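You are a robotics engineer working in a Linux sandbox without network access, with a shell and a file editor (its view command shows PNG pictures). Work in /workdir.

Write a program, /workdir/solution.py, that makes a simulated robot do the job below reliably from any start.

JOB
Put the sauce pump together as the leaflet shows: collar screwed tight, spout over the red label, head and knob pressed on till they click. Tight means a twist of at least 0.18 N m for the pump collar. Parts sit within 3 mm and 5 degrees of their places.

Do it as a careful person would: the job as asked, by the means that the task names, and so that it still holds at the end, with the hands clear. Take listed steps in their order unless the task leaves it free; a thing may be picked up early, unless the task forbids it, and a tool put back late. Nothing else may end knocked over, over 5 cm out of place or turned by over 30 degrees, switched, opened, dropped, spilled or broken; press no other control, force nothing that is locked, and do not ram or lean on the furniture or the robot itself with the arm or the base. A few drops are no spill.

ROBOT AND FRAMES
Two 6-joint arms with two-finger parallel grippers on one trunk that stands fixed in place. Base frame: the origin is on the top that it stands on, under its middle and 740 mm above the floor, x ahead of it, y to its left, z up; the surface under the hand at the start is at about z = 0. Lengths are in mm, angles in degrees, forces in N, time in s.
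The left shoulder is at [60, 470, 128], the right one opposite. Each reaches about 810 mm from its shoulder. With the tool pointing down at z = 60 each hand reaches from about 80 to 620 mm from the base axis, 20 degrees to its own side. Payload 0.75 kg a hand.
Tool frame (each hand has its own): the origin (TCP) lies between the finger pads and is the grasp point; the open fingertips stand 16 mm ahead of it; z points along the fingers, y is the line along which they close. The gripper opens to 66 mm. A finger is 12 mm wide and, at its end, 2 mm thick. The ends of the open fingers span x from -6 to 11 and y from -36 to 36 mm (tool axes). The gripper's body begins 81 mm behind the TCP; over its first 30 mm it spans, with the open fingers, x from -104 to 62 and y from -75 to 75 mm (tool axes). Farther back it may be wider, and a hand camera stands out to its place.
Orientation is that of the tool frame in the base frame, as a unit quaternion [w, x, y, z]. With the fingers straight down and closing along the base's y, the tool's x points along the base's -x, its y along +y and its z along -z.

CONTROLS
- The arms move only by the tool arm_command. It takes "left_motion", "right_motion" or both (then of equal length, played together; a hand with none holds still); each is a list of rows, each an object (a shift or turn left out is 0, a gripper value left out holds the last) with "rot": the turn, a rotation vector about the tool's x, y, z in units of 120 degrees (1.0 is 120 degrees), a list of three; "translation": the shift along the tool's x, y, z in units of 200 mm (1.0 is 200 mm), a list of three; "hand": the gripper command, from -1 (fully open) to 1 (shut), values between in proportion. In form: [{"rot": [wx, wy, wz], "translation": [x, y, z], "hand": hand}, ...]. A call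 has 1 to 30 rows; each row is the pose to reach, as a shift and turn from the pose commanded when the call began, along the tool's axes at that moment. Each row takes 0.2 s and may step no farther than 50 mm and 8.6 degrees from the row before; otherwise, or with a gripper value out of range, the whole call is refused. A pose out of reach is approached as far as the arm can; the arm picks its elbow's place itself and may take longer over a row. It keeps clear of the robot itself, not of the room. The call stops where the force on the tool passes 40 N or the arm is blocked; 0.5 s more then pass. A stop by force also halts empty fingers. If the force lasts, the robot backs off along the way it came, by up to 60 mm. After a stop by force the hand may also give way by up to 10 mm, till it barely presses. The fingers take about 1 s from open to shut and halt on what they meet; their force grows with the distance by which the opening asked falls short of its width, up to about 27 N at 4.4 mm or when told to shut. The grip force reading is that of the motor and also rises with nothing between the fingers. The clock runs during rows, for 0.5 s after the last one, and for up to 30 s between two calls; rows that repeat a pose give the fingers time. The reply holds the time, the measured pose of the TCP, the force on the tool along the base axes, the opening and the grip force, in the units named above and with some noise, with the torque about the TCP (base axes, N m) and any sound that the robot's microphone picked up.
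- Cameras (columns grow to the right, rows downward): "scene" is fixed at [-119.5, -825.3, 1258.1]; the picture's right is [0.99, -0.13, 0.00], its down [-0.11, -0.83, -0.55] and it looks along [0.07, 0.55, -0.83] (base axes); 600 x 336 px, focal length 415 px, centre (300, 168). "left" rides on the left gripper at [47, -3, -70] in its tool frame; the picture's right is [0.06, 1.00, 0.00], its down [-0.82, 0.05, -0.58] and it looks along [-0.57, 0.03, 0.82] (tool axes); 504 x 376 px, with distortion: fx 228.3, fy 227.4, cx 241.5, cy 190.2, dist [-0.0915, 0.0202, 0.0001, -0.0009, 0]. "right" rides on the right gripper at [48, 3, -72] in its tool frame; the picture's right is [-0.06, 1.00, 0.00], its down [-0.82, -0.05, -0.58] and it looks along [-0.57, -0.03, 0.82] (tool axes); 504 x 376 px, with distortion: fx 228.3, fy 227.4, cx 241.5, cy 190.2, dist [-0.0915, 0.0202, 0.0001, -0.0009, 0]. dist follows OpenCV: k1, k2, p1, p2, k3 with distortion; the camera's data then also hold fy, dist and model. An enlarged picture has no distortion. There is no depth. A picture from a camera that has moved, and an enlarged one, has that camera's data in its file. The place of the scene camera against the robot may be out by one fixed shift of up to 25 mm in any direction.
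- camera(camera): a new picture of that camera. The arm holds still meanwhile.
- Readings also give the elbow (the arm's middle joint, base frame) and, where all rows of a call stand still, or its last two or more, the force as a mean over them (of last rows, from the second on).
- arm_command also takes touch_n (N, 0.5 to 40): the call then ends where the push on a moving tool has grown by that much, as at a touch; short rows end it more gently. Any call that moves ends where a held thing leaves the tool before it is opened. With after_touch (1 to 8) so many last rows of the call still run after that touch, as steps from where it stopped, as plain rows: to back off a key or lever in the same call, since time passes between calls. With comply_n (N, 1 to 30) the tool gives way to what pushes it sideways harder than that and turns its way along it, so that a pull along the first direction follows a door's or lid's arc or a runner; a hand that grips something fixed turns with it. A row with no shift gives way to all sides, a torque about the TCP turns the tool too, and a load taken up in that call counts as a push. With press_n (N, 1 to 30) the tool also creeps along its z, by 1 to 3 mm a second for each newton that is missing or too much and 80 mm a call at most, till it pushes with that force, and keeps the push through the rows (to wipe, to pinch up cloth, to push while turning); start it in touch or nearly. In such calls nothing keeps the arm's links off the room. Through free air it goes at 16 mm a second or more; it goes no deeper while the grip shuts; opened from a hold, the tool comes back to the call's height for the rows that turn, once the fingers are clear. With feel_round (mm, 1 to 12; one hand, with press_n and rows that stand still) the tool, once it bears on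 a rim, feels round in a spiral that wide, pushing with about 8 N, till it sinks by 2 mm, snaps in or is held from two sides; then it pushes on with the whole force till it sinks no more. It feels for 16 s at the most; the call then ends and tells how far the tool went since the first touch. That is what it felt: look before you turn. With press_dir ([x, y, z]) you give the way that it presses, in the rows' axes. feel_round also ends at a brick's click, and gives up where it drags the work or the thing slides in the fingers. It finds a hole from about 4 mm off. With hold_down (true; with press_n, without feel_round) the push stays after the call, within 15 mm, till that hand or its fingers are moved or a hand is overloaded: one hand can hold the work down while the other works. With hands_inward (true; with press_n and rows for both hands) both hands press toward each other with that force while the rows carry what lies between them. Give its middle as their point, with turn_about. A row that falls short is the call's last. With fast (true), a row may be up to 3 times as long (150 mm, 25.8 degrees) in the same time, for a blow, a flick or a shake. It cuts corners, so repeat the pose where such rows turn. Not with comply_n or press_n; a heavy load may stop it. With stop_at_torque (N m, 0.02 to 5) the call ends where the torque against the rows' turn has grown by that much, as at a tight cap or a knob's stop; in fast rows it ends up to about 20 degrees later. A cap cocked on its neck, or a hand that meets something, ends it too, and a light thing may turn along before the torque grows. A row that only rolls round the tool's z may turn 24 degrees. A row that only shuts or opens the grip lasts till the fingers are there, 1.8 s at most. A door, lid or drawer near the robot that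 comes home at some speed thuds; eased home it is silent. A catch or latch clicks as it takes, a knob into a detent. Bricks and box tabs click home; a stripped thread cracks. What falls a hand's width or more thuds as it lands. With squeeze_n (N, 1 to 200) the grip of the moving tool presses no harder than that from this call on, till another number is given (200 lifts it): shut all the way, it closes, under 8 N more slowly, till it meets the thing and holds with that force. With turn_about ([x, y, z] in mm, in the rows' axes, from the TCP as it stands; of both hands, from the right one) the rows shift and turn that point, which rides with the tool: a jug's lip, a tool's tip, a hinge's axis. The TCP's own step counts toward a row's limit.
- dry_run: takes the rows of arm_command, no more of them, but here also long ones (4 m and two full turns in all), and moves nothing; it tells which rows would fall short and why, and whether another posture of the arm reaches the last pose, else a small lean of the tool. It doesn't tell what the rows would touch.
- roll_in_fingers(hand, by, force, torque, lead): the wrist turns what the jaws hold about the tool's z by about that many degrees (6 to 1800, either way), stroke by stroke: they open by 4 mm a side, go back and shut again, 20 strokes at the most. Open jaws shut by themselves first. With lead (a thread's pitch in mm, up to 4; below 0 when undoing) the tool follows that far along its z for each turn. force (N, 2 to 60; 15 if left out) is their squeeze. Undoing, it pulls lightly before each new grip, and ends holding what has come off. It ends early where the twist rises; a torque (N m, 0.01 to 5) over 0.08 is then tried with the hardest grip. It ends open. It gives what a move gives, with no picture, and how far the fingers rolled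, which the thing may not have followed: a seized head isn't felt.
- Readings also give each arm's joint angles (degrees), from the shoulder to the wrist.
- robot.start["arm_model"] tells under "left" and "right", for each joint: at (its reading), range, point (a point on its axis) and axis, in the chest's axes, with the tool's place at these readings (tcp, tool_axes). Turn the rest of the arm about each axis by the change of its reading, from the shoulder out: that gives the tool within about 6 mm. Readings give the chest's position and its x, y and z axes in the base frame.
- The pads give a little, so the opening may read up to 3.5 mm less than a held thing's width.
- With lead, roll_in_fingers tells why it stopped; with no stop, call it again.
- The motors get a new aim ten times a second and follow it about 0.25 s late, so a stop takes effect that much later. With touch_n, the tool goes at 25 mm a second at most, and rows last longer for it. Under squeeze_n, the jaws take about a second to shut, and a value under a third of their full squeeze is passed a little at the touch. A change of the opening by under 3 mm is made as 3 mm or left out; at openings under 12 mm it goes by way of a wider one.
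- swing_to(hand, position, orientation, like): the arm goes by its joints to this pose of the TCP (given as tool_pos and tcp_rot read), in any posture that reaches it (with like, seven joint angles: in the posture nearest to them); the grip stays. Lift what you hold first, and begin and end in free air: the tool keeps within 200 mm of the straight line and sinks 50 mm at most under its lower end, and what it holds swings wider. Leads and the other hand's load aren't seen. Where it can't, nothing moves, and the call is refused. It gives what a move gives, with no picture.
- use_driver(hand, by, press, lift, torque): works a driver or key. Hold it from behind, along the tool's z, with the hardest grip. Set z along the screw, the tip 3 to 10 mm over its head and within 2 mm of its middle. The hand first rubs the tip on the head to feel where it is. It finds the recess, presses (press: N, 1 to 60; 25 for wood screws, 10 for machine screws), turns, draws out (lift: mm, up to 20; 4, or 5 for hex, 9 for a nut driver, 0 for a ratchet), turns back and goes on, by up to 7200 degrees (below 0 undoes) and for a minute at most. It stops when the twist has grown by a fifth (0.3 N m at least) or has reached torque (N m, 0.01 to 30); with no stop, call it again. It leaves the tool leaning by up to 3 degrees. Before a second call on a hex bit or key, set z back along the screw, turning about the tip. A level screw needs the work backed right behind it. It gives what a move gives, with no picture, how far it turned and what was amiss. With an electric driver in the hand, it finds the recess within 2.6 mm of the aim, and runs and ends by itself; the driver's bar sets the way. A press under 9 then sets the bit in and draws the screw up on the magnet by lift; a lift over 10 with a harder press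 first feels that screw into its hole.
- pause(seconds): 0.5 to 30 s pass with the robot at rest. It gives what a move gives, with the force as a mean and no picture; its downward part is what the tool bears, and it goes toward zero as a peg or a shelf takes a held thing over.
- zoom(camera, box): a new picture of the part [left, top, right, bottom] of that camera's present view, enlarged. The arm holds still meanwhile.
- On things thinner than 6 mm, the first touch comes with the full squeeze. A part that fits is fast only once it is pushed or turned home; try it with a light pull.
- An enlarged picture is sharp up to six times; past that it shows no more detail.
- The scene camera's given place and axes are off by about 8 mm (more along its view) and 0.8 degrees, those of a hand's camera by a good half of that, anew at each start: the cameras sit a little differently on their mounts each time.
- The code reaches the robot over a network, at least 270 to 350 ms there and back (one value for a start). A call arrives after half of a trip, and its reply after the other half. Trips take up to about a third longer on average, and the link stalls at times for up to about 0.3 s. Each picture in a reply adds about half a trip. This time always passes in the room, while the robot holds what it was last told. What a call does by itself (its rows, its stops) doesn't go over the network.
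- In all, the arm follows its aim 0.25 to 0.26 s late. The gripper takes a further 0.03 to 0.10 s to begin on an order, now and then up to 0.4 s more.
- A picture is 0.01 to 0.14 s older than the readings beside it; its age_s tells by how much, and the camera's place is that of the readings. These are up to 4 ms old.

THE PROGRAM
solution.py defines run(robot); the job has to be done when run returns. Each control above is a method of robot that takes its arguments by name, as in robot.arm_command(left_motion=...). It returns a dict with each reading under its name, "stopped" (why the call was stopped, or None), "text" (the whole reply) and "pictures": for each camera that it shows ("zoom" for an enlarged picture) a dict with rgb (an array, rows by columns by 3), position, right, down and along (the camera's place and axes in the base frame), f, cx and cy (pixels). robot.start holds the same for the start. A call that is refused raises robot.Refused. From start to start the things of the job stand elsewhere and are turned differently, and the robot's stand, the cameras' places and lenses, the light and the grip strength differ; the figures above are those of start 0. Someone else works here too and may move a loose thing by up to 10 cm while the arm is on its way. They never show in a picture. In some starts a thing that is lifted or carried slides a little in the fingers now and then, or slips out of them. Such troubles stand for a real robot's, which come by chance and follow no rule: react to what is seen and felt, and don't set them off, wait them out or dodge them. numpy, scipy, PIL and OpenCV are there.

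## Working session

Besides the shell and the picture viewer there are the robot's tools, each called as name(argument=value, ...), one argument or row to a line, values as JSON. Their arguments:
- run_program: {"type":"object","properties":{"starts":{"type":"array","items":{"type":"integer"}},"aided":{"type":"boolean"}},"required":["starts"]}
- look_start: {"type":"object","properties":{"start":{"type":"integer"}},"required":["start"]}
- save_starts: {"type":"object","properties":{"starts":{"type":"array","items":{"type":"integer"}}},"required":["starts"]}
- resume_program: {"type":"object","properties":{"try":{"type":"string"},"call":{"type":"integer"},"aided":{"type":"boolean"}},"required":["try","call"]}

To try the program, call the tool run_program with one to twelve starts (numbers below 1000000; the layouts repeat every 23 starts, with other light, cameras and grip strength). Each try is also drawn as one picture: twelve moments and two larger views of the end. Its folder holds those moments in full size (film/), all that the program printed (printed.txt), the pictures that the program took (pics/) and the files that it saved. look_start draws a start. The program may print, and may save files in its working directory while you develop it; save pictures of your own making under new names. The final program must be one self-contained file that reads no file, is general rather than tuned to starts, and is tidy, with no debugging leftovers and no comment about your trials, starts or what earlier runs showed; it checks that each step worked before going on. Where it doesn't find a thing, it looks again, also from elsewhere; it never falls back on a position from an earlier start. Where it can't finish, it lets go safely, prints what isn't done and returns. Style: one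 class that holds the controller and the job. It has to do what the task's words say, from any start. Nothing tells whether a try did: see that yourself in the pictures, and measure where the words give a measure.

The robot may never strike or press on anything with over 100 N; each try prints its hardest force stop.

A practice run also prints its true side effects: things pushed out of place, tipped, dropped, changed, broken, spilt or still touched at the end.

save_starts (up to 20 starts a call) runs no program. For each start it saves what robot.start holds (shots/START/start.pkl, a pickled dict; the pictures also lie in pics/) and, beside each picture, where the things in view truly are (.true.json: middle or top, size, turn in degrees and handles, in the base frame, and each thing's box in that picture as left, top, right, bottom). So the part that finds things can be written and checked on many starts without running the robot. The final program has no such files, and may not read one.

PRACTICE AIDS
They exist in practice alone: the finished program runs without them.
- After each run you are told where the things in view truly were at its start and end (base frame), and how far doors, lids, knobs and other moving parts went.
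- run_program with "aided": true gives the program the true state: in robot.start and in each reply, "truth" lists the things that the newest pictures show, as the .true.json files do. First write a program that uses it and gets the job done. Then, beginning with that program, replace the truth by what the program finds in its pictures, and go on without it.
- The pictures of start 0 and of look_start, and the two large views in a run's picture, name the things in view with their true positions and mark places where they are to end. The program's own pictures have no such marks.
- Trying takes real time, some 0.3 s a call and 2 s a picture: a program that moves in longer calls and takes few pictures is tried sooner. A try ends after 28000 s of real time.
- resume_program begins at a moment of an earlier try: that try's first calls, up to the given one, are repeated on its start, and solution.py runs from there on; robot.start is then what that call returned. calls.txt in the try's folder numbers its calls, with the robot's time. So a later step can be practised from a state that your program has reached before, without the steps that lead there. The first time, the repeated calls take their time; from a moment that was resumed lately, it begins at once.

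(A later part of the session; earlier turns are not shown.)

```bash
cd /workdir; ls; ls src dev runs; wc -l src/*.py dev/*.py
```

```text
dev
pics
runs
shots
solution.py
src
start0
tmp
tools_mont.py
dev:
__pycache__
build.py
devio.py
kin.py
lib.py
shapefit.py

runs:
002_start1
004_start0
005_start12
006_start12
007_start13
008_start16
008_start3
009_start13
009_start3
010_start5
011_start5

src:
a_geometry.py
b_shapes.py
c_parts.py
d_vision.py
e_arm.py
m_motion.py
   80 src/a_geometry.py
  139 src/b_shapes.py
    6 src/c_parts.py
  168 src/d_vision.py
  149 src/e_arm.py
  106 src/m_motion.py
    6 dev/build.py
   30 dev/devio.py
   56 dev/kin.py
   19 dev/lib.py
   37 dev/shapefit.py
  796 total
```

```bash
cd /workdir; cat src/a_geometry.py src/b_shapes.py src/c_parts.py src/d_vision.py
```

```text
"""Puts the sauce pump together as its leaflet shows.

Every part is known by its shape. It is found by fitting that shape's edges to the pictures,
picked up, measured again in the fingers, and steered to its seat by the hand's camera.
Lengths are in mm and angles in degrees; a pose is a 4 x 4 matrix in the base frame.
"""
import itertools
from types import SimpleNamespace

import cv2
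import numpy as np
from numpy.linalg import inv, norm
from scipy.optimize import least_squares
from scipy.spatial import ConvexHull
from scipy.spatial.transform import Rotation

# ---------------------------------------------------------------- poses

X, Y, Z = np.eye(3)


def unit(v):
    return np.asarray(v, float) / max(norm(v), 1e-9)


def wrap(angle):
    return (angle + 180) % 360 - 180


def heading(v):
    return np.degrees(np.arctan2(v[1], v[0]))


def angle_between(a, b):
    return np.degrees(np.arctan2(norm(np.cross(a, b)), np.dot(a, b)))


def turn(rotvec):
    """The pose that turns by a rotation vector."""
    T = np.eye(4)
    T[:3, :3] = cv2.Rodrigues(np.radians(np.asarray(rotvec, float)))[0]
    return T


def shift(v):
    T = np.eye(4)
    T[:3, 3] = v
    return T


def rotvec_of(T):
    return Rotation.from_matrix(T[:3, :3]).as_rotvec(degrees=True)


def apply(T, points):
    return np.asarray(points, float) @ T[:3, :3].T + T[:3, 3]


def swing(a, b):
    """The least turn that takes direction a to direction b."""
    axis = np.cross(a, b)
    if norm(axis) < 1e-6:
        axis = np.cross(a, [0.6, 0.8, 0.01])
    return turn(unit(axis) * angle_between(a, b))


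def nudged(T, step, about=None):
    """T shifted by step[:3] and turned by step[3:], in base axes, about a point (its origin)."""
    about = T[:3, 3] if about is None else about
    return shift(about + step[:3]) @ turn(step[3:]) @ shift(-about) @ T


def gap_between(A, B):
    """The step that nudges pose A into pose B."""
    return np.r_[B[:3, 3] - A[:3, 3], rotvec_of(B @ inv(A))]


def blend(A, B, share):
    return nudged(A, gap_between(A, B) * share)


# ---------------------------------------------------------------- shapes

RASTER = 0.1


def solid(profile, core=(0, 0), frame=None):
    """A profile of (radius, height, crease) swept round an axis, or round a rectangular core.

    The profile runs up the outside and down the inside; crease tells how well an edge shows
    where it is not an outline."""
    profile = np.array([(*p, 0)[:3] for p in profile], float)
    low = profile[:, 1].min()
    cells = np.round((profile[:, :2] - [0, low]) / RASTER).astype(np.int32) + [3, 3]
    cells[profile[:, 0] == 0, 0] = 0
    mask = np.zeros(cells.max(0)[::-1] + 4, np.uint8)
    cv2.fillPoly(mask, [cells], 1)
    frame = np.eye(4) if frame is None else frame
    half = (profile[:, 1].max() - low) / 2
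    return SimpleNamespace(profile=profile, core=np.array(core, float), low=low, frame=frame,
                           middle=apply(frame, Z * (low + half)),
                           radius=np.hypot(half, norm(core) + profile[:, 0].max()),
                           mask=cv2.erode(mask, np.ones((5, 5), np.uint8)) > 0)


def tube(a, b, radius, crease=0):
    a, b = np.array(a, float), np.array(b, float)
    length = norm(b - a)
    return solid([(0, 0), (radius, 0), (radius, length, crease), (0, length)],
                 frame=shift(a) @ swing(Z, unit(b - a)))


def block(corners, crease=0):
    """The convex body round these corners."""
    corners = np.array(corners, float)
    hull = ConvexHull(corners)
    seams = [(corners[np.delete(hull.simplices[a], k)], a, b)
             for a, beside in enumerate(hull.neighbors) for k, b in enumerate(beside)
             if a < b and hull.equations[a, :3] @ hull.equations[b, :3] < 0.99]
    middle = corners.mean(0)
    return SimpleNamespace(profile=None, faces=hull.equations, seams=seams, crease=crease,
                           middle=middle, radius=norm(corners - middle, axis=1).max())


def within(piece, points):
    """Which of these points, in the part's axes, lie inside the piece."""
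    p = apply(inv(piece.frame), points)
    out = np.maximum(np.abs(p[..., :2]) - piece.core, 0)
    rows, columns = piece.mask.shape
    i = np.clip((p[..., 2] - piece.low) / RASTER + 3.5, 0, rows - 1).astype(int)
    j = np.clip(np.hypot(out[..., 0], out[..., 1]) / RASTER + 3.5, 0, columns - 1).astype(int)
    return piece.mask[i, j]


def hidden(piece, points, eye):
    """Which of these points, in the part's axes, the piece hides from the eye."""
    if piece.profile is None:
        here, there = (p @ piece.faces[:, :3].T + piece.faces[:, 3] + 0.1 for p in (points, eye))
        cuts = here / np.where(here == there, 1e-9, here - there)
        return (np.where(here > 0, np.where(there > 0, 2, cuts), 0).max(1)
                < np.where((here <= 0) & (there > 0), cuts, 1).min(1))
    to_piece = inv(piece.frame)
    p, e = apply(to_piece, points), apply(to_piece, eye)
    reach = piece.core + piece.profile[:, 0].max()
    box = np.array([[*-reach, piece.low], [*reach, piece.profile[:, 1].max()]])
    with np.errstate(divide='ignore', invalid='ignore'):
        cuts = (box[:, None] - p) / (e - p)
    enter, leave = np.maximum(cuts.min(0).max(1), 0), np.minimum(cuts.max(0).min(1), 1)
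    crossing = np.flatnonzero(leave > enter)
    result = np.zeros(len(p), bool)
    shares = enter[crossing, None] + (leave - enter)[crossing, None] * np.linspace(0, 1, 48) ** 1.5
    rays = points[crossing, None] + shares[..., None] * (eye - points[crossing])[:, None]
    result[crossing] = within(piece, rays).any(1)
    return result


def rim_path(core, radius, spacing):
    """Points round a rim, with their outward directions."""
    count = 4 * max(3, int(np.pi * radius / 2 / spacing))
    azimuth = (np.arange(count) + 0.5) * 2 * np.pi / count
    outward = [np.c_[np.cos(azimuth), np.sin(azimuth)]]
    centres = [np.sign(outward[0]) * core]
    for axis, side in itertools.product((0, 1), (-1, 1)):
        count = int(2 * core[axis] / spacing)
        centre, way = np.zeros((2, count, 2))
        centre[:, axis] = np.linspace(-core[axis], core[axis], count)
        centre[:, 1 - axis], way[:, 1 - axis] = side * core[1 - axis], side
        centres.append(centre)
        outward.append(way)
    outward = np.vstack(outward)
    return np.vstack(centres) + radius * outward, outward


def block_edges(piece, eye, spacing):
    facing = piece.faces[:, :3] @ eye + piece.faces[:, 3] > 0
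    rows = [np.zeros((0, 7))]
    for (start, end), a, b in piece.seams:
        weight = 1 if facing[a] != facing[b] else piece.crease * facing[a]
        count = int(norm(end - start) / spacing + 0.5) * (weight > 0)
        rows.append(np.c_[start + np.outer((np.arange(count) + 0.5) / max(count, 1), end - start),
                          np.tile([*unit(end - start), weight], (count, 1))])
    return np.vstack(rows)


def piece_edges(piece, eye, spacing):
    """Rows of point, direction and weight for the outlines and creases that face the eye."""
    if piece.profile is None:
        return block_edges(piece, eye, spacing)
    eye = apply(inv(piece.frame), eye)
    corners = piece.profile[:, :2]
    runs = np.roll(corners, -1, 0) - corners
    normals = np.c_[runs[:, 1], -runs[:, 0]] / np.maximum(norm(runs, axis=1), 1e-9)[:, None]
    rows = [np.zeros((0, 7))]
    for k, (r, z, crease) in enumerate(piece.profile):
        if r > 0:
            flat, out = rim_path(piece.core, r, spacing)
            toward = ((eye[:2] - flat) * out).sum(1)
            before, after = (n[0] * toward + n[1] * (eye[2] - z) > 0 for n in normals[[k - 1, k]])
            weight = np.where(before != after, 1.0, crease * (before & after))
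            height = np.full(len(flat), z)
            rows.append(np.c_[flat, height, -out[:, 1], out[:, 0], 0 * height, weight][weight > 0])
        count = int(norm(runs[k]) / spacing + 0.5)
        if normals[k, 0] < 0.05 or not count:
            continue
        radii, heights = (corners[k] + np.outer((np.arange(count) + 0.5) / count, runs[k])).T
        quarters = list(itertools.product((-1, 1), (-1, 1))) if piece.core.any() else [(0, 0)]
        for quarter, side in itertools.product(quarters, (-1, 1)):
            centre = piece.core * quarter
            away = eye[:2] - centre
            cosine = (r - normals[k, 1] / normals[k, 0] * (eye[2] - z)) / max(norm(away), 1e-6)
            if abs(cosine) < 1:
                azimuth = np.radians(heading(away)) + side * np.arccos(cosine)
                out = np.array([np.cos(azimuth), np.sin(azimuth)])
                if (out * quarter >= 0).all():
                    along = np.tile([*unit(np.r_[runs[k, 0] * out, runs[k, 1]]), 1], (count, 1))
                    rows.append(np.c_[centre + np.outer(radii, out), heights, along])
    rows = np.vstack(rows)
    return np.c_[apply(piece.frame, rows[:, :3]), rows[:, 3:6] @ piece.frame[:3, :3].T, rows[:, 6]]


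BOARD = 8.0
SHAPES = {
    'board': [solid([(0, 0), (12, 0), (12, BOARD, 0.5), (0, BOARD)], (88, 103))],
    'crock': [solid([(0, 0), (14, 0), (16, 2), (16, 118), (14.5, 120), (11, 120, 0.5), (10, 119), (10, 6), (0, 6)], (59, 40))],
}

# ---------------------------------------------------------------- pictures

BINS = 8


def make_view(picture, pose):
    """A picture without distortion, taken from that pose (x right, y down, z along)."""
    rgb, f, cx, cy = picture['rgb'], picture['f'], picture['cx'], picture['cy']
    if 'dist' in picture:
        lens = np.array([[f, 0, cx], [0, picture['fy'], cy], [0, 0, 1]])
        rgb = cv2.undistort(rgb, lens, np.array(picture['dist']), None,
                            np.array([[f, 0, cx], [0, f, cy], [0, 0, 1]]))
    smooth = cv2.GaussianBlur(rgb.astype(np.float32), (0, 0), 1.0)
    slopes = np.dstack([cv2.Scharr(smooth, -1, 1, 0), cv2.Scharr(smooth, -1, 0, 1)]) / 32
    return SimpleNamespace(rgb=rgb, pose=pose, f=f, centre=np.array([cx, cy]) - 0.5, slopes=slopes,
                           size=np.array(rgb.shape[1::-1]), maps={}, screens=[],
                           grain=max(0.5, np.percentile(norm(slopes, axis=2), 40)))


def project(view, points):
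    local = apply(inv(view.pose), points)
    return view.centre + view.f * local[..., :2] / np.maximum(local[..., 2:], 1)


def in_frame(view, pixels, margin=3):
    return ((pixels > margin) & (pixels < view.size - 1 - margin)).all(-1)


def sight(view, pixels):
    """The directions in which these pixels look."""
    flat = (np.asarray(pixels, float) - view.centre) / view.f
    return np.concatenate([flat, np.ones_like(flat[..., :1])], -1) @ view.pose[:3, :3].T


def on_level(view, pixels, height):
    rays = sight(view, pixels)
    return view.pose[:3, 3] + rays * (height - view.pose[2, 3]) / rays[..., 2:]


def sample(image, pixels):
    pixels = pixels.astype(np.float32)
    return cv2.remap(image, pixels[..., 0], pixels[..., 1], cv2.INTER_LINEAR,
                     borderMode=cv2.BORDER_REPLICATE)


def edge_strength(view, slopes, normals):
    """From 0 to 1: how clearly these colour slopes show an edge with these normals."""
    across = slopes[..., :3] * normals[..., :1] + slopes[..., 3:] * normals[..., 1:]
    across = np.einsum('...i,...i', across, across)
    whole = np.einsum('...i,...i', slopes, slopes) + 1e-6
    return across / (across + np.float32(2.5 * view.grain) ** 2) * (across / whole) ** 3, across


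def edge_maps(view, reach):
    """For each of some directions, how near a pixel lies to such an edge."""
    if 0 not in view.maps:
        angles = np.arange(BINS) * np.pi / BINS
        normals = np.c_[np.cos(angles), np.sin(angles)].astype(np.float32)
        view.maps[0] = [edge_strength(view, view.slopes, n)[0] for n in normals]
    if reach not in view.maps:
        patch = np.ones((reach | 1, reach | 1), np.uint8)
        view.maps[reach] = np.array([cv2.blur(cv2.dilate(cv2.blur(m, (3, 3)), patch), patch.shape)
                                     for m in view.maps[0]])
    return view.maps[reach]


def edges_seen(view, shape, T, pitch=5):
    """The edge points of a shape at pose T that the view shows, about pitch pixels apart."""
    eye = view.pose[:3, 3]
    spacing = pitch * norm(T[:3, 3] - eye) / view.f
    rows = np.vstack([piece_edges(piece, apply(inv(T), eye), spacing) for piece in shape])
    points = apply(T, rows[:, :3])
    keep = in_frame(view, project(view, points)) & ((points - eye) @ view.pose[:3, 2] > 10)
    for other, pose in [(shape, T)] + view.screens:
        for piece in other:
            keep[keep] = ~hidden(piece, apply(inv(pose), points[keep]), apply(inv(pose), eye))
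    rows, points = rows[keep], points[keep]
    pixels = project(view, points)
    along = project(view, points + 0.05 * rows[:, 3:6] @ T[:3, :3].T) - pixels
    along /= norm(along, axis=1, keepdims=True) + 1e-12
    moves = [np.tile(axis, (len(points), 1)) for axis in np.eye(3)]
    moves += [np.radians(np.cross(axis, points - T[:3, 3])) for axis in np.eye(3)]
    motion = np.stack([(project(view, points + 0.01 * m) - pixels) * 100 for m in moves], -1)
    return SimpleNamespace(pixels=pixels, along=along, normals=along[:, ::-1] * [1, -1],
                           weights=rows[:, 6], motion=motion, points=points)


def search_pose(view, shape, T, spread):
    """The pose near T whose edges lie best on the picture's; spread's columns are likely steps."""
    edges = edges_seen(view, shape, T)
    if len(edges.pixels) < 12:
        return T
    rng = np.random.default_rng(0)
    pick = rng.permutation(len(edges.pixels))[:160]
    pixels, weights = edges.pixels[pick], edges.weights[pick] / edges.weights[pick].sum()
    bins = np.round(np.arctan2(*edges.normals[pick].T[::-1]) * BINS / np.pi).astype(int) % BINS
    motion = (edges.motion[pick] @ spread).reshape(2 * len(pick), -1)
    _, sizes, ways = np.linalg.svd(motion / np.sqrt(len(pick)), full_matrices=False)
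    motion = (motion @ ways.T).astype(np.float32)
    reach = 2
    while np.prod(np.maximum(1, 3 * sizes / reach)) > 5000:
        reach *= 2
    guesses = rng.normal(size=(5000, len(sizes))) * 1.2
    for reach in [reach >> k for k in range(reach.bit_length())] + [1]:
        at = pixels + 0.5 + (guesses.astype(np.float32) @ motion.T).reshape(len(guesses), -1, 2)
        at = np.clip(at, 0, view.size - 1).astype(np.int32)
        scores = edge_maps(view, reach)[bins, at[..., 1], at[..., 0]] @ weights
        best = guesses[np.argsort(0.008 * (guesses ** 2).sum(1) - scores)[:80]]
        scatter = np.minimum(0.6, 0.4 * reach / (sizes + 1e-6))
        guesses = np.vstack([best, np.repeat(best, 25, 0) + rng.normal(size=(2000, len(sizes))) * scatter])
    return nudged(T, spread @ ways.T @ guesses[0])


def match_edges(view, edges, reach):
    """How far off, in pixels, the picture shows each edge point, and how clearly."""
    steps = np.arange(-2 * reach - 1, 2 * reach + 2) / 2
    across = edges.pixels[:, None] + steps[:, None] * edges.normals[:, None]
    spots = [across + k * edges.along[:, None] for k in (-2, 0, 2)]
    slopes = np.dstack([sum(sample(part, s) for s in spots) / 3
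                        for part in (view.slopes[..., :3].copy(), view.slopes[..., 3:].copy())])
    strength, power = edge_strength(view, slopes, edges.normals[:, None])
    size = np.sqrt(power)
    peak = (size[:, 1:-1] >= size[:, :-2]) & (size[:, 1:-1] > size[:, 2:])
    worth = peak * strength[:, 1:-1] * size[:, 1:-1] ** 0.3 * np.exp(-(steps[1:-1] / reach) ** 2)
    row, k = np.arange(len(size)), worth.argmax(1) + 1
    left, middle, right = size[row, k - 1], size[row, k], size[row, k + 1]
    fine = np.clip((right - left) / np.maximum(2 * (2 * middle - left - right), 1e-6), -0.5, 0.5)
    return steps[k] + fine / 2, strength[row, k] * (worth.max(1) > 0)


def refine_pose(views, shape, T, spread, guess=None, reaches=(4, 3, 2, 2)):
    """Pulls the shape's edges on to those of the views. T and spread tell what was known before.

    The fit holds the pose, the share of the edges that was seen, and the pose's covariance."""
    pose = T if guess is None else guess
    state = np.linalg.lstsq(spread, gap_between(T, pose), rcond=None)[0]
    fit = SimpleNamespace(pose=pose, seen=0.0, count=0, cover=spread @ spread.T)
    for reach in reaches:
        found = [(edges, *match_edges(view, edges, reach)) for view in views
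                 for edges in [edges_seen(view, shape, fit.pose)] if len(edges.pixels)]
        if sum(len(offs) for _, offs, _ in found) < 12:
            return fit
        slope = np.vstack([np.einsum('ni,nij->nj', e.normals, e.motion) for e, _, _ in found]) @ spread
        weights = np.concatenate([e.weights for e, _, _ in found])
        offs, clear = (np.concatenate([f[k] for f in found]) for k in (1, 2))
        step = np.zeros(len(state))
        for scale in (reach, reach / 2, reach / 3, reach / 3):
            trust = weights * clear / (1 + ((offs - slope @ step) / scale) ** 2) ** 2 / 4
            normal = slope.T @ (slope * trust[:, None]) + np.eye(len(state))
            step = np.linalg.solve(normal, slope.T @ (trust * offs) - state)
        state = state + step
        near = np.exp(-((offs - slope @ step) / 1.5) ** 2)
        fit = SimpleNamespace(pose=nudged(fit.pose, spread @ step), count=len(offs),
                              seen=np.average(clear * near, weights=weights),
                              cover=spread @ inv(normal) @ spread.T)
    return fit


def fit_pose(view, shape, T, spread):
    return refine_pose([view], shape, T, spread, search_pose(view, shape, T, spread))


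def spread_of(shifts, turns):
    """Independent likely steps along and about the base axes."""
    sizes = np.r_[np.broadcast_to(shifts, 3), np.broadcast_to(turns, 3)]
    return np.diag(sizes)[:, sizes > 0]
```

```bash
cd /workdir; cat src/e_arm.py src/m_motion.py; cat dev/build.py dev/lib.py dev/shapefit.py dev/devio.py
```

```text
# ---------------------------------------------------------------- the arm

UPPER_ARM, FOREARM, WRIST = np.array([59.55, 0, 300]), 300.0, 200.0
LOWEST = np.array([-172, -100, 8, -172, 12, -172])
HIGHEST = np.array([172, 67, 170, 172, 122, 172])
FINGERS_DOWN = np.diag([-1.0, 1, -1, 1])
OPENING = 66.0
FINGERTIPS = np.array([3.0, 0, 16])
# How far each joint's aim must lead it: by friction, by friction per N m and by give per N m.
FRICTION = np.array([0.30, 0.26, 0.26, 0.10, 0.12, 0.27])
LOAD_FRICTION = np.array([0, 0.062, 0.062, 0.05, 0.05, 0])
GIVE = np.array([0, 0.2, 0.18, 0.7, 0.7, 0.7])
# The likely size of the arm's errors: joint zeros, bending per N m, its foot and its tool.
ARM_ERRORS = np.r_[2, 1, 1, 4, 3, 3, 0, 0.08, 0.1, 0.5, 0.5, 0, [1.5] * 3, [0.2] * 3, [2] * 3, [1] * 3]


def small_pose(step):
    return shift(step[:3]) @ turn(step[3:])


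def link_poses(arm, q):
    """The poses of waist, upper arm, forearm, its roll, wrist and tool at joint angles q."""
    links = [(arm.shoulder, Z * arm.side), (0 * Z, Y), (UPPER_ARM, Y),
             (Z * FOREARM, Z * arm.side), (0 * Z, Y), (Z * WRIST, Z * arm.side)]
    return list(itertools.accumulate((small_pose(np.r_[offset, axis * angle])
                                      for (offset, axis), angle in zip(links, q)), np.matmul))


def joints_for(arm, T):
    """The joint angles, elbow up, that put the tool at T. An arm too short ends up stretched."""
    wrist = apply(T, -Z * WRIST) - arm.shoulder
    upper, crank = norm(UPPER_ARM), np.degrees(np.arctan2(UPPER_ARM[0], UPPER_ARM[2]))
    bend = np.arccos(np.clip((wrist @ wrist - upper ** 2 - FOREARM ** 2) / (2 * upper * FOREARM), -1, 1))
    rise = np.arctan2(norm(wrist[:2]), wrist[2]) - np.arctan2(FOREARM * np.sin(bend),
                                                              upper + FOREARM * np.cos(bend))
    waist, rise, bend = heading(wrist), np.degrees(rise), np.degrees(bend)
    M = inv(turn(Z * waist) @ turn(Y * (rise + bend))) @ T
    roll, pitch, spin = heading(M[:2, 2]), angle_between(Z, M[:3, 2]), heading([-M[2, 0], M[2, 1]])
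    return np.array([arm.side * waist, rise - crank, bend + crank, arm.side * roll, pitch, arm.side * spin])


def joint_loads(arm, q):
    """The torque of the arm's weight on each joint, in N m."""
    links = link_poses(arm, q)
    weights = [(1, 7.8, apply(links[1], UPPER_ARM / 2)), (2, 6.9, apply(links[2], Z * FOREARM / 2)),
               (5, 6.9, apply(links[5], [-15, 0, -110]))]
    axes = [links[k][:3, 1] if k in (1, 2, 4) else links[k][:3, 2] * arm.side for k in range(6)]
    moments = [sum(weight * (middle - links[k][:3, 3]) for link, weight, middle in weights if link >= k)
               for k in range(6)]
    return np.array([m[0] * a[1] - m[1] * a[0] for m, a in zip(moments, axes)]) / 1000


def true_pose(arm, q, errors, loads=None):
    """Where the tool truly is when the joints read q."""
    loads = joint_loads(arm, q) if loads is None else loads
    tool = link_poses(arm, q + errors[:6] + errors[6:12] * loads)[-1]
    return nudged(tool, errors[12:18], arm.shoulder) @ small_pose(errors[18:])


def readings_for(arm, T):
    """What the joints read when the tool is truly at T."""
    flange = nudged(T @ inv(small_pose(arm.errors[18:])), -arm.errors[12:18], arm.shoulder)
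    q = joints_for(arm, flange) - arm.errors[:6]
    return q - arm.errors[6:12] * joint_loads(arm, q)


def joint_margin(q):
    """The degrees left to the nearest end of a joint's useful range; a straight elbow counts."""
    return min((q - LOWEST).min(), (HIGHEST - q).min(), q[2] - 24)


def tool_pose(point, facing, lean=0, roll=0):
    """The tool at a point, its fingers leaning from straight down toward the heading it faces."""
    return shift(point) @ turn(Z * facing) @ turn(-Y * lean) @ FINGERS_DOWN @ turn(Z * roll)


def finger_corners(side, gap):
    tip = itertools.product((-1.3, 8.7), (0, 1.9), [16])
    root = itertools.product((-23.5, 20.3), (6.2, 30.3), [-45])
    return np.array([(x, side * (y + gap / 2), z) for x, y, z in (*tip, *root)])


def fingers(gap):
    return [block(finger_corners(side, gap)) for side in (-1, 1)]


def hand_balls(gap):
    """Rows of middle and radius of balls, in tool axes, that together stand for the hand."""
    balls = [(52, 0, -76, 17), (-78, 0, -112, 31), (-45, 0, -120, 20)]
    balls += [(0, 0, z, 38) for z in (-130, -165, -200)]
    balls += [(x, y, -98, 17) for x in (-9, 9) for y in range(-60, 61, 20)]
    for side in (-1, 1):
        tip, root = np.split(finger_corners(side, gap), 2)
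        for share in (0, 0.07, 0.15, 0.27, 0.42, 0.6, 0.8):
            ring = tip + share * (root - tip)
            balls += [(*p, 0) for p in (*ring, *(ring[:2] + ring[2:]) / 2)]
        balls += [(x, side * (gap / 2 + 16), z, 13) for x in (-12, 12) for z in (-48, -70)]
    return np.array(balls, float)


def arm_balls(arm, q):
    links = link_poses(arm, q)
    fore = [(*apply(links[2], Z * FOREARM * share), 34) for share in np.linspace(0, 0.88, 7)]
    upper = [(*apply(links[1], UPPER_ARM * share), 34) for share in (0.5, 0.75)]
    return np.array(fore + upper)


def moved_balls(T, balls):
    return np.c_[apply(T, balls[:, :3]), balls[:, 3]]


def distance_to(piece, points):
    """How far these points, in the part's axes, are outside the piece."""
    if piece.profile is None:
        return (points @ piece.faces[:, :3].T + piece.faces[:, 3]).max(1)
    p = apply(inv(piece.frame), points)
    flat = np.c_[norm(np.maximum(np.abs(p[:, :2]) - piece.core, 0), axis=1), p[:, 2]]
    corners = piece.profile[:, :2]
    runs = np.roll(corners, -1, 0) - corners
    offsets = flat[:, None] - corners
    shares = np.clip((offsets * runs).sum(2) / np.maximum((runs ** 2).sum(1), 1e-9), 0, 1)
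    return norm(offsets - shares[..., None] * runs, axis=2).min(1) * np.where(within(piece, points), -1, 1)


def balls_round(shape):
    """Points on a shape's rims and walls, as balls without size."""
    points = []
    for piece in shape:
        if piece.profile is not None:
            corners = piece.profile[:, :2]
            for r, z in np.unique(np.round(np.vstack([corners, (corners[1:] + corners[:-1]) / 2]) / 3) * 3, axis=0):
                flat = rim_path(piece.core, r, 20)[0]
                points.append(apply(piece.frame, np.c_[flat, np.full(len(flat), z)]))
    points = np.vstack(points)
    return np.c_[points, np.zeros(len(points))]


def clearance(balls, obstacles, enough=30):
    """The least distance from the balls to the table top and to (shape, pose) obstacles."""
    least = min(enough, (balls[:, 2] - balls[:, 3]).min())
    for shape, T in obstacles:
        points = apply(inv(T), balls[:, :3])
        for piece in shape:
            near = norm(points - piece.middle, axis=1) - balls[:, 3] - piece.radius < least
            if near.any():
                least = min(least, (distance_to(piece, points[near]) - balls[near, 3]).min())
    return least


# ---------------------------------------------------------------- the controller and the job

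HANDS = ('left', 'right')


class Trouble(Exception):
    """A step has not worked."""


def other(hand):
    return HANDS[hand == 'left']


def camera_pose(picture):
    T = shift(picture['position'])
    axes = np.array([picture['right'], picture['down'], picture['along']]).T
    T[:3, :3] = Rotation.from_matrix(axes).as_matrix()
    return T


def read_pose(reply, hand):
    T = shift(reply[hand + '_tool_pos'])
    T[:3, :3] = Rotation.from_quat(np.roll(reply[hand + '_tcp_rot'], -1)).as_matrix()
    return T


class PumpJob:
    def __init__(self, robot):
        self.robot = robot
        start = robot.start
        self.lenses = {name: start['pictures'][name] for name in (*HANDS, 'scene')}
        self.scene_pose = camera_pose(self.lenses['scene'])
        self.arms = {}
        for hand in HANDS:
            model = start['arm_model'][hand]
            mount = inv(read_pose(start, hand)) @ camera_pose(self.lenses[hand])
            self.arms[hand] = SimpleNamespace(
                side=np.sign(model['axis'][0][2]), errors=np.zeros(len(ARM_ERRORS)), lead=np.zeros(6),
                shoulder=np.round(np.add(model['point'][1], start['chest position'])),
                given_mount=mount, mount=mount, held=None, hold=None)
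        self.places = {}
        self.take_in(start)

    # ------------------------------------------------------------ moving

    def take_in(self, reply):
        self.reply = reply
        for hand, arm in self.arms.items():
            arm.q = joints_for(arm, read_pose(reply, hand))
            arm.gap = reply[hand + '_finger_gap']
        return reply

    def tool(self, hand):
        arm = self.arms[hand]
        return true_pose(arm, arm.q, arm.errors)

    def command(self, hand, rows, **options):
        return self.take_in(self.robot.arm_command(**{hand + '_motion': rows}, **options))

    def aims_for(self, hand, path, relax):
        """The poses to command so that the soft, rubbing joints follow this path of joint angles."""
        arm = self.arms[hand]
        lead, last = arm.lead, arm.q
        aims = [link_poses(arm, last - GIVE * joint_loads(arm, last) + lead)[-1]]
        for q in path:
            loads = joint_loads(arm, q)
            moving = np.abs(q - last) > 0.03
            lead = np.where(moving, np.sign(q - last) * (FRICTION + LOAD_FRICTION * np.abs(loads)), lead)
            last = np.where(moving, q, last)
            aims.append(link_poses(arm, q - GIVE * loads + lead)[-1])
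        if relax:
            lead = np.zeros(6)
            aims += [aims[-1]] * 2 + [link_poses(arm, q - GIVE * loads)[-1]]
        return aims, lead

    @staticmethod
    def rows_between(aims):
        steps = [inv(aims[0]) @ aim for aim in aims[1:]]
        return [{'translation': (s[:3, 3] / 200).tolist(), 'rot': (rotvec_of(s) / 120).tolist()}
                for s in steps]

    def follow(self, hand, path, relax=True, **options):
        """Moves along a path of joint angles, one a row. Tells whether nothing stopped it."""
        aims, self.arms[hand].lead = self.aims_for(hand, path, relax)
        for first in range(0, len(aims) - 1, 30):
            if self.command(hand, self.rows_between(aims[first:first + 31]), **options)['stopped']:
                return False
        return True

    def joint_path(self, hand, a, b, pace=38):
        """Joint angles from a to b, so close that each is a row's step from the last."""
        arm = self.arms[hand]
        tools = [link_poses(arm, a + (b - a) * share)[-1] for share in np.linspace(0, 1, 9)]
        steps = np.array([gap_between(*pair) for pair in zip(tools, tools[1:])])
        count = int(8 * max(norm(steps[:, :3], axis=1).max() / pace, norm(steps[:, 3:], axis=1).max() / 6.5)) + 1
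        return [a + (b - a) * (k + 1) / count for k in range(count)]

    def line_path(self, hand, A, B, pace):
        step = gap_between(A, B)
        count = int(max(norm(step[:3]) / pace, norm(step[3:]) / min(pace / 2, 6.5))) + 1
        return [readings_for(self.arms[hand], blend(A, B, (k + 1) / count)) for k in range(count)]

    def glide(self, hand, T, pace=10, **options):
        """Moves the tool straight to T, by pace mm a row."""
        return self.follow(hand, self.line_path(hand, self.tool(hand), T, pace), **options)
import glob,sys
def source(): return ''.join(open(f).read() for f in sorted(glob.glob('/workdir/src/*.py')))
if __name__=='__main__':
    s=source()
    for f in sys.argv[1:]: s+='\n'+open(f).read()
    open('/workdir/solution.py','w').write(s); compile(s,'solution.py','exec'); print(len(s.splitlines()),'lines')
import glob,pickle,sys; sys.path.insert(0,"/workdir/dev")
for _f in sorted(glob.glob('/workdir/src/*.py')): exec(compile(open(_f).read(),_f,'exec'))
sys.path.insert(0,'/workdir'); from tools_mont import mont
np.set_printoptions(precision=2,suppress=True,linewidth=160)
def picpose(p):
    T=np.eye(4); R=np.array([p['right'],p['down'],p['along']]).T; u,_,v=np.linalg.svd(R); T[:3,:3]=u@v; T[:3,3]=p['position']; return T
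def viewof(p): return make_view(p,picpose(p))
def draw(view,items,k=1,dots=False):
    im=cv2.resize(view.rgb[...,::-1].copy(),None,fx=k,fy=k,interpolation=cv2.INTER_CUBIC)
    for shape,T,col in items:
        e=edges_seen(view,shape,T,pitch=5)
        for p,a in zip(e.pixels,e.along):
            p=(p+0.5)*k-0.5
            cv2.line(im,tuple(((p-a)*16).astype(int)),tuple(((p+a)*16).astype(int)),col,1,cv2.LINE_AA,4)
    return im
def readpose(r,h):
    q=r[h+'_tcp_rot']; T=np.eye(4); T[:3,:3]=Rotation.from_quat([*q[1:],q[0]]).as_matrix(); T[:3,3]=r[h+'_tool_pos']; return T
def truthpose(t,foot=True):
    return shift([*t['centre'][:2],t['foot_top_z'][0] if foot else t['centre'][2]])@turn(Z*t['yaw'])
from scipy.spatial import cKDTree
def shapefit(make,p0,cases,rounds=(6,4,3,2,2),sig=2.0,verbose=True):
    """cases: list of dict(views=[(view,extra)],T,spread). make(p,extra)->shape"""
    p=np.array(p0,float); sig=np.broadcast_to(sig,len(p))
    for c in cases: c.setdefault('pose',c['T'])
    for reach in rounds:
        n=len(p); H=np.diag(1/sig**2); g=(np.array(p0)-p)/sig**2; cache={}
        def mk(k,x):
            if (k,x) not in cache:
                q=p.copy()
                if k>=0: q[k]+=0.05
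                cache[k,x]=make(q,x)
            return cache[k,x]
        for c in cases:
            A=[];B=[];r=[];w=[]
            for v,x in c['views']:
                e=edges_seen(v,mk(-1,x),c['pose'],4)
                if len(e.pixels)<5: continue
                off,cl=match_edges(v,e,reach); J=[]
                eye=apply(inv(c['pose']),v.pose[:3,3]); sp=0.7*norm(c['pose'][:3,3]-v.pose[:3,3])/v.f
                def dist(k):
                    rows=np.vstack([piece_edges(pc,eye,sp) for pc in mk(k,x)]); P=apply(c['pose'],rows[:,:3])
                    i=cKDTree(P).query(e.points)[1]; a=project(v,P[i]); t=project(v,P[i]+.05*rows[i,3:6]@c['pose'][:3,:3].T)-a
                    nn=t[:,::-1]*[1,-1]/(norm(t,axis=1)[:,None]+1e-12); nn*=np.sign((nn*e.normals).sum(1))[:,None]
                    return ((a-e.pixels)*nn).sum(1)
                d0=dist(-1); lim=3*v.f/norm(c['pose'][:3,3]-v.pose[:3,3])
                J=np.array([(dist(k)-d0)/.05 for k in range(n)]).T; good=abs(J).max(1)<lim
                A.append(J*good[:,None]); B.append(np.einsum('ni,nij->nj',e.normals,e.motion)@c['spread']); r.append(off); w.append(good*e.weights*cl/(1+(off/(reach/2))**2)**2)
            A=np.vstack(A);B=np.vstack(B);r=np.concatenate(r);w=np.concatenate(w)
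            u=np.linalg.lstsq(c['spread'],gap_between(c['T'],c['pose']),rcond=None)[0]
            Hb=inv(B.T@(B*w[:,None])+np.eye(len(u))); Hab=A.T@(B*w[:,None]); gb=B.T@(w*r)-u
            H+=A.T@(A*w[:,None])-Hab@Hb@Hab.T; g+=A.T@(w*r)-Hab@Hb@gb; c['_']=(Hb,Hab,gb); c['rms']=np.sqrt((w*r*r).sum()/w.sum()); c['w']=w.mean()
        d=np.linalg.solve(H,g); p+=d
        for c in cases:
            Hb,Hab,gb=c['_']; c['pose']=nudged(c['pose'],c['spread']@(Hb@(gb-Hab.T@d)))
    if verbose: print('p',np.round(p,2).tolist(),'\nsd',np.sqrt(np.diag(inv(H))),'\nrms',np.array([c['rms'] for c in cases]),'\nw',np.array([c['w'] for c in cases]))
    return p
import pickle,numpy as np,time,os
from kin import *
class Rec:
    def __init__(s,robot):
        s.robot=robot; s.f=open('log.txt','w'); s.r=robot.start; s.shots=[]; s.note(robot.start)
    def note(s,r):
        if 'truth' in r:
            t=r['truth']; t=t if isinstance(t,list) else t['things']
            s.truth=getattr(s,'truth',{}); s.truth.update({a['name']:a for a in t})
    def P(s,*a): print(*a,file=s.f,flush=True)
    def swing(s,h,T):
        sol=[q for q in ik(h,T) if (q>LO).all() and (q<HI).all()]
        if not sol: s.P('no ik',T[:3,3]); return False
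        q=min(sol,key=lambda q:abs(q[3]))
        try:
            s.r=s.robot.swing_to(hand=h,position=T[:3,3].tolist(),orientation=R2quat(T[:3,:3]),like=[q[0],q[1],0,q[2],q[3],q[4],q[5]])
        except s.robot.Refused as e:
            s.P('refused',T[:3,3],e); return False
        s.cmd=T
        return True
    def keep(s,tag,cam,pic):
        s.shots.append(dict(tag=tag,cam=cam,pic=pic,r={k:v for k,v in s.r.items() if k not in('pictures','truth','text')},truth=dict(getattr(s,'truth',{})),cmd=getattr(s,'cmd',None)))
    def cam(s,c,tag=''):
        r=s.robot.camera(camera=c); s.note(r); p=r['pictures'][c]; s.keep(tag,c,p); return p
    def zoom(s,c,base,P,size,tag=''):
        (u,v),z=project(base,P); h=max(base['rgb'].shape[0]/12,size/2*base['f']/z); w=h*base['rgb'].shape[1]/base['rgb'].shape[0]
        try: r=s.robot.zoom(camera=c,box=[u-w,v-h,u+w,v+h])
        except s.robot.Refused as e: s.P('zoom refused',tag,e); return
        s.note(r); p=r['pictures']['zoom']; s.keep(tag,c,p); return p
    def save(s): pickle.dump(s.shots,open('shots.pkl','wb'))
```

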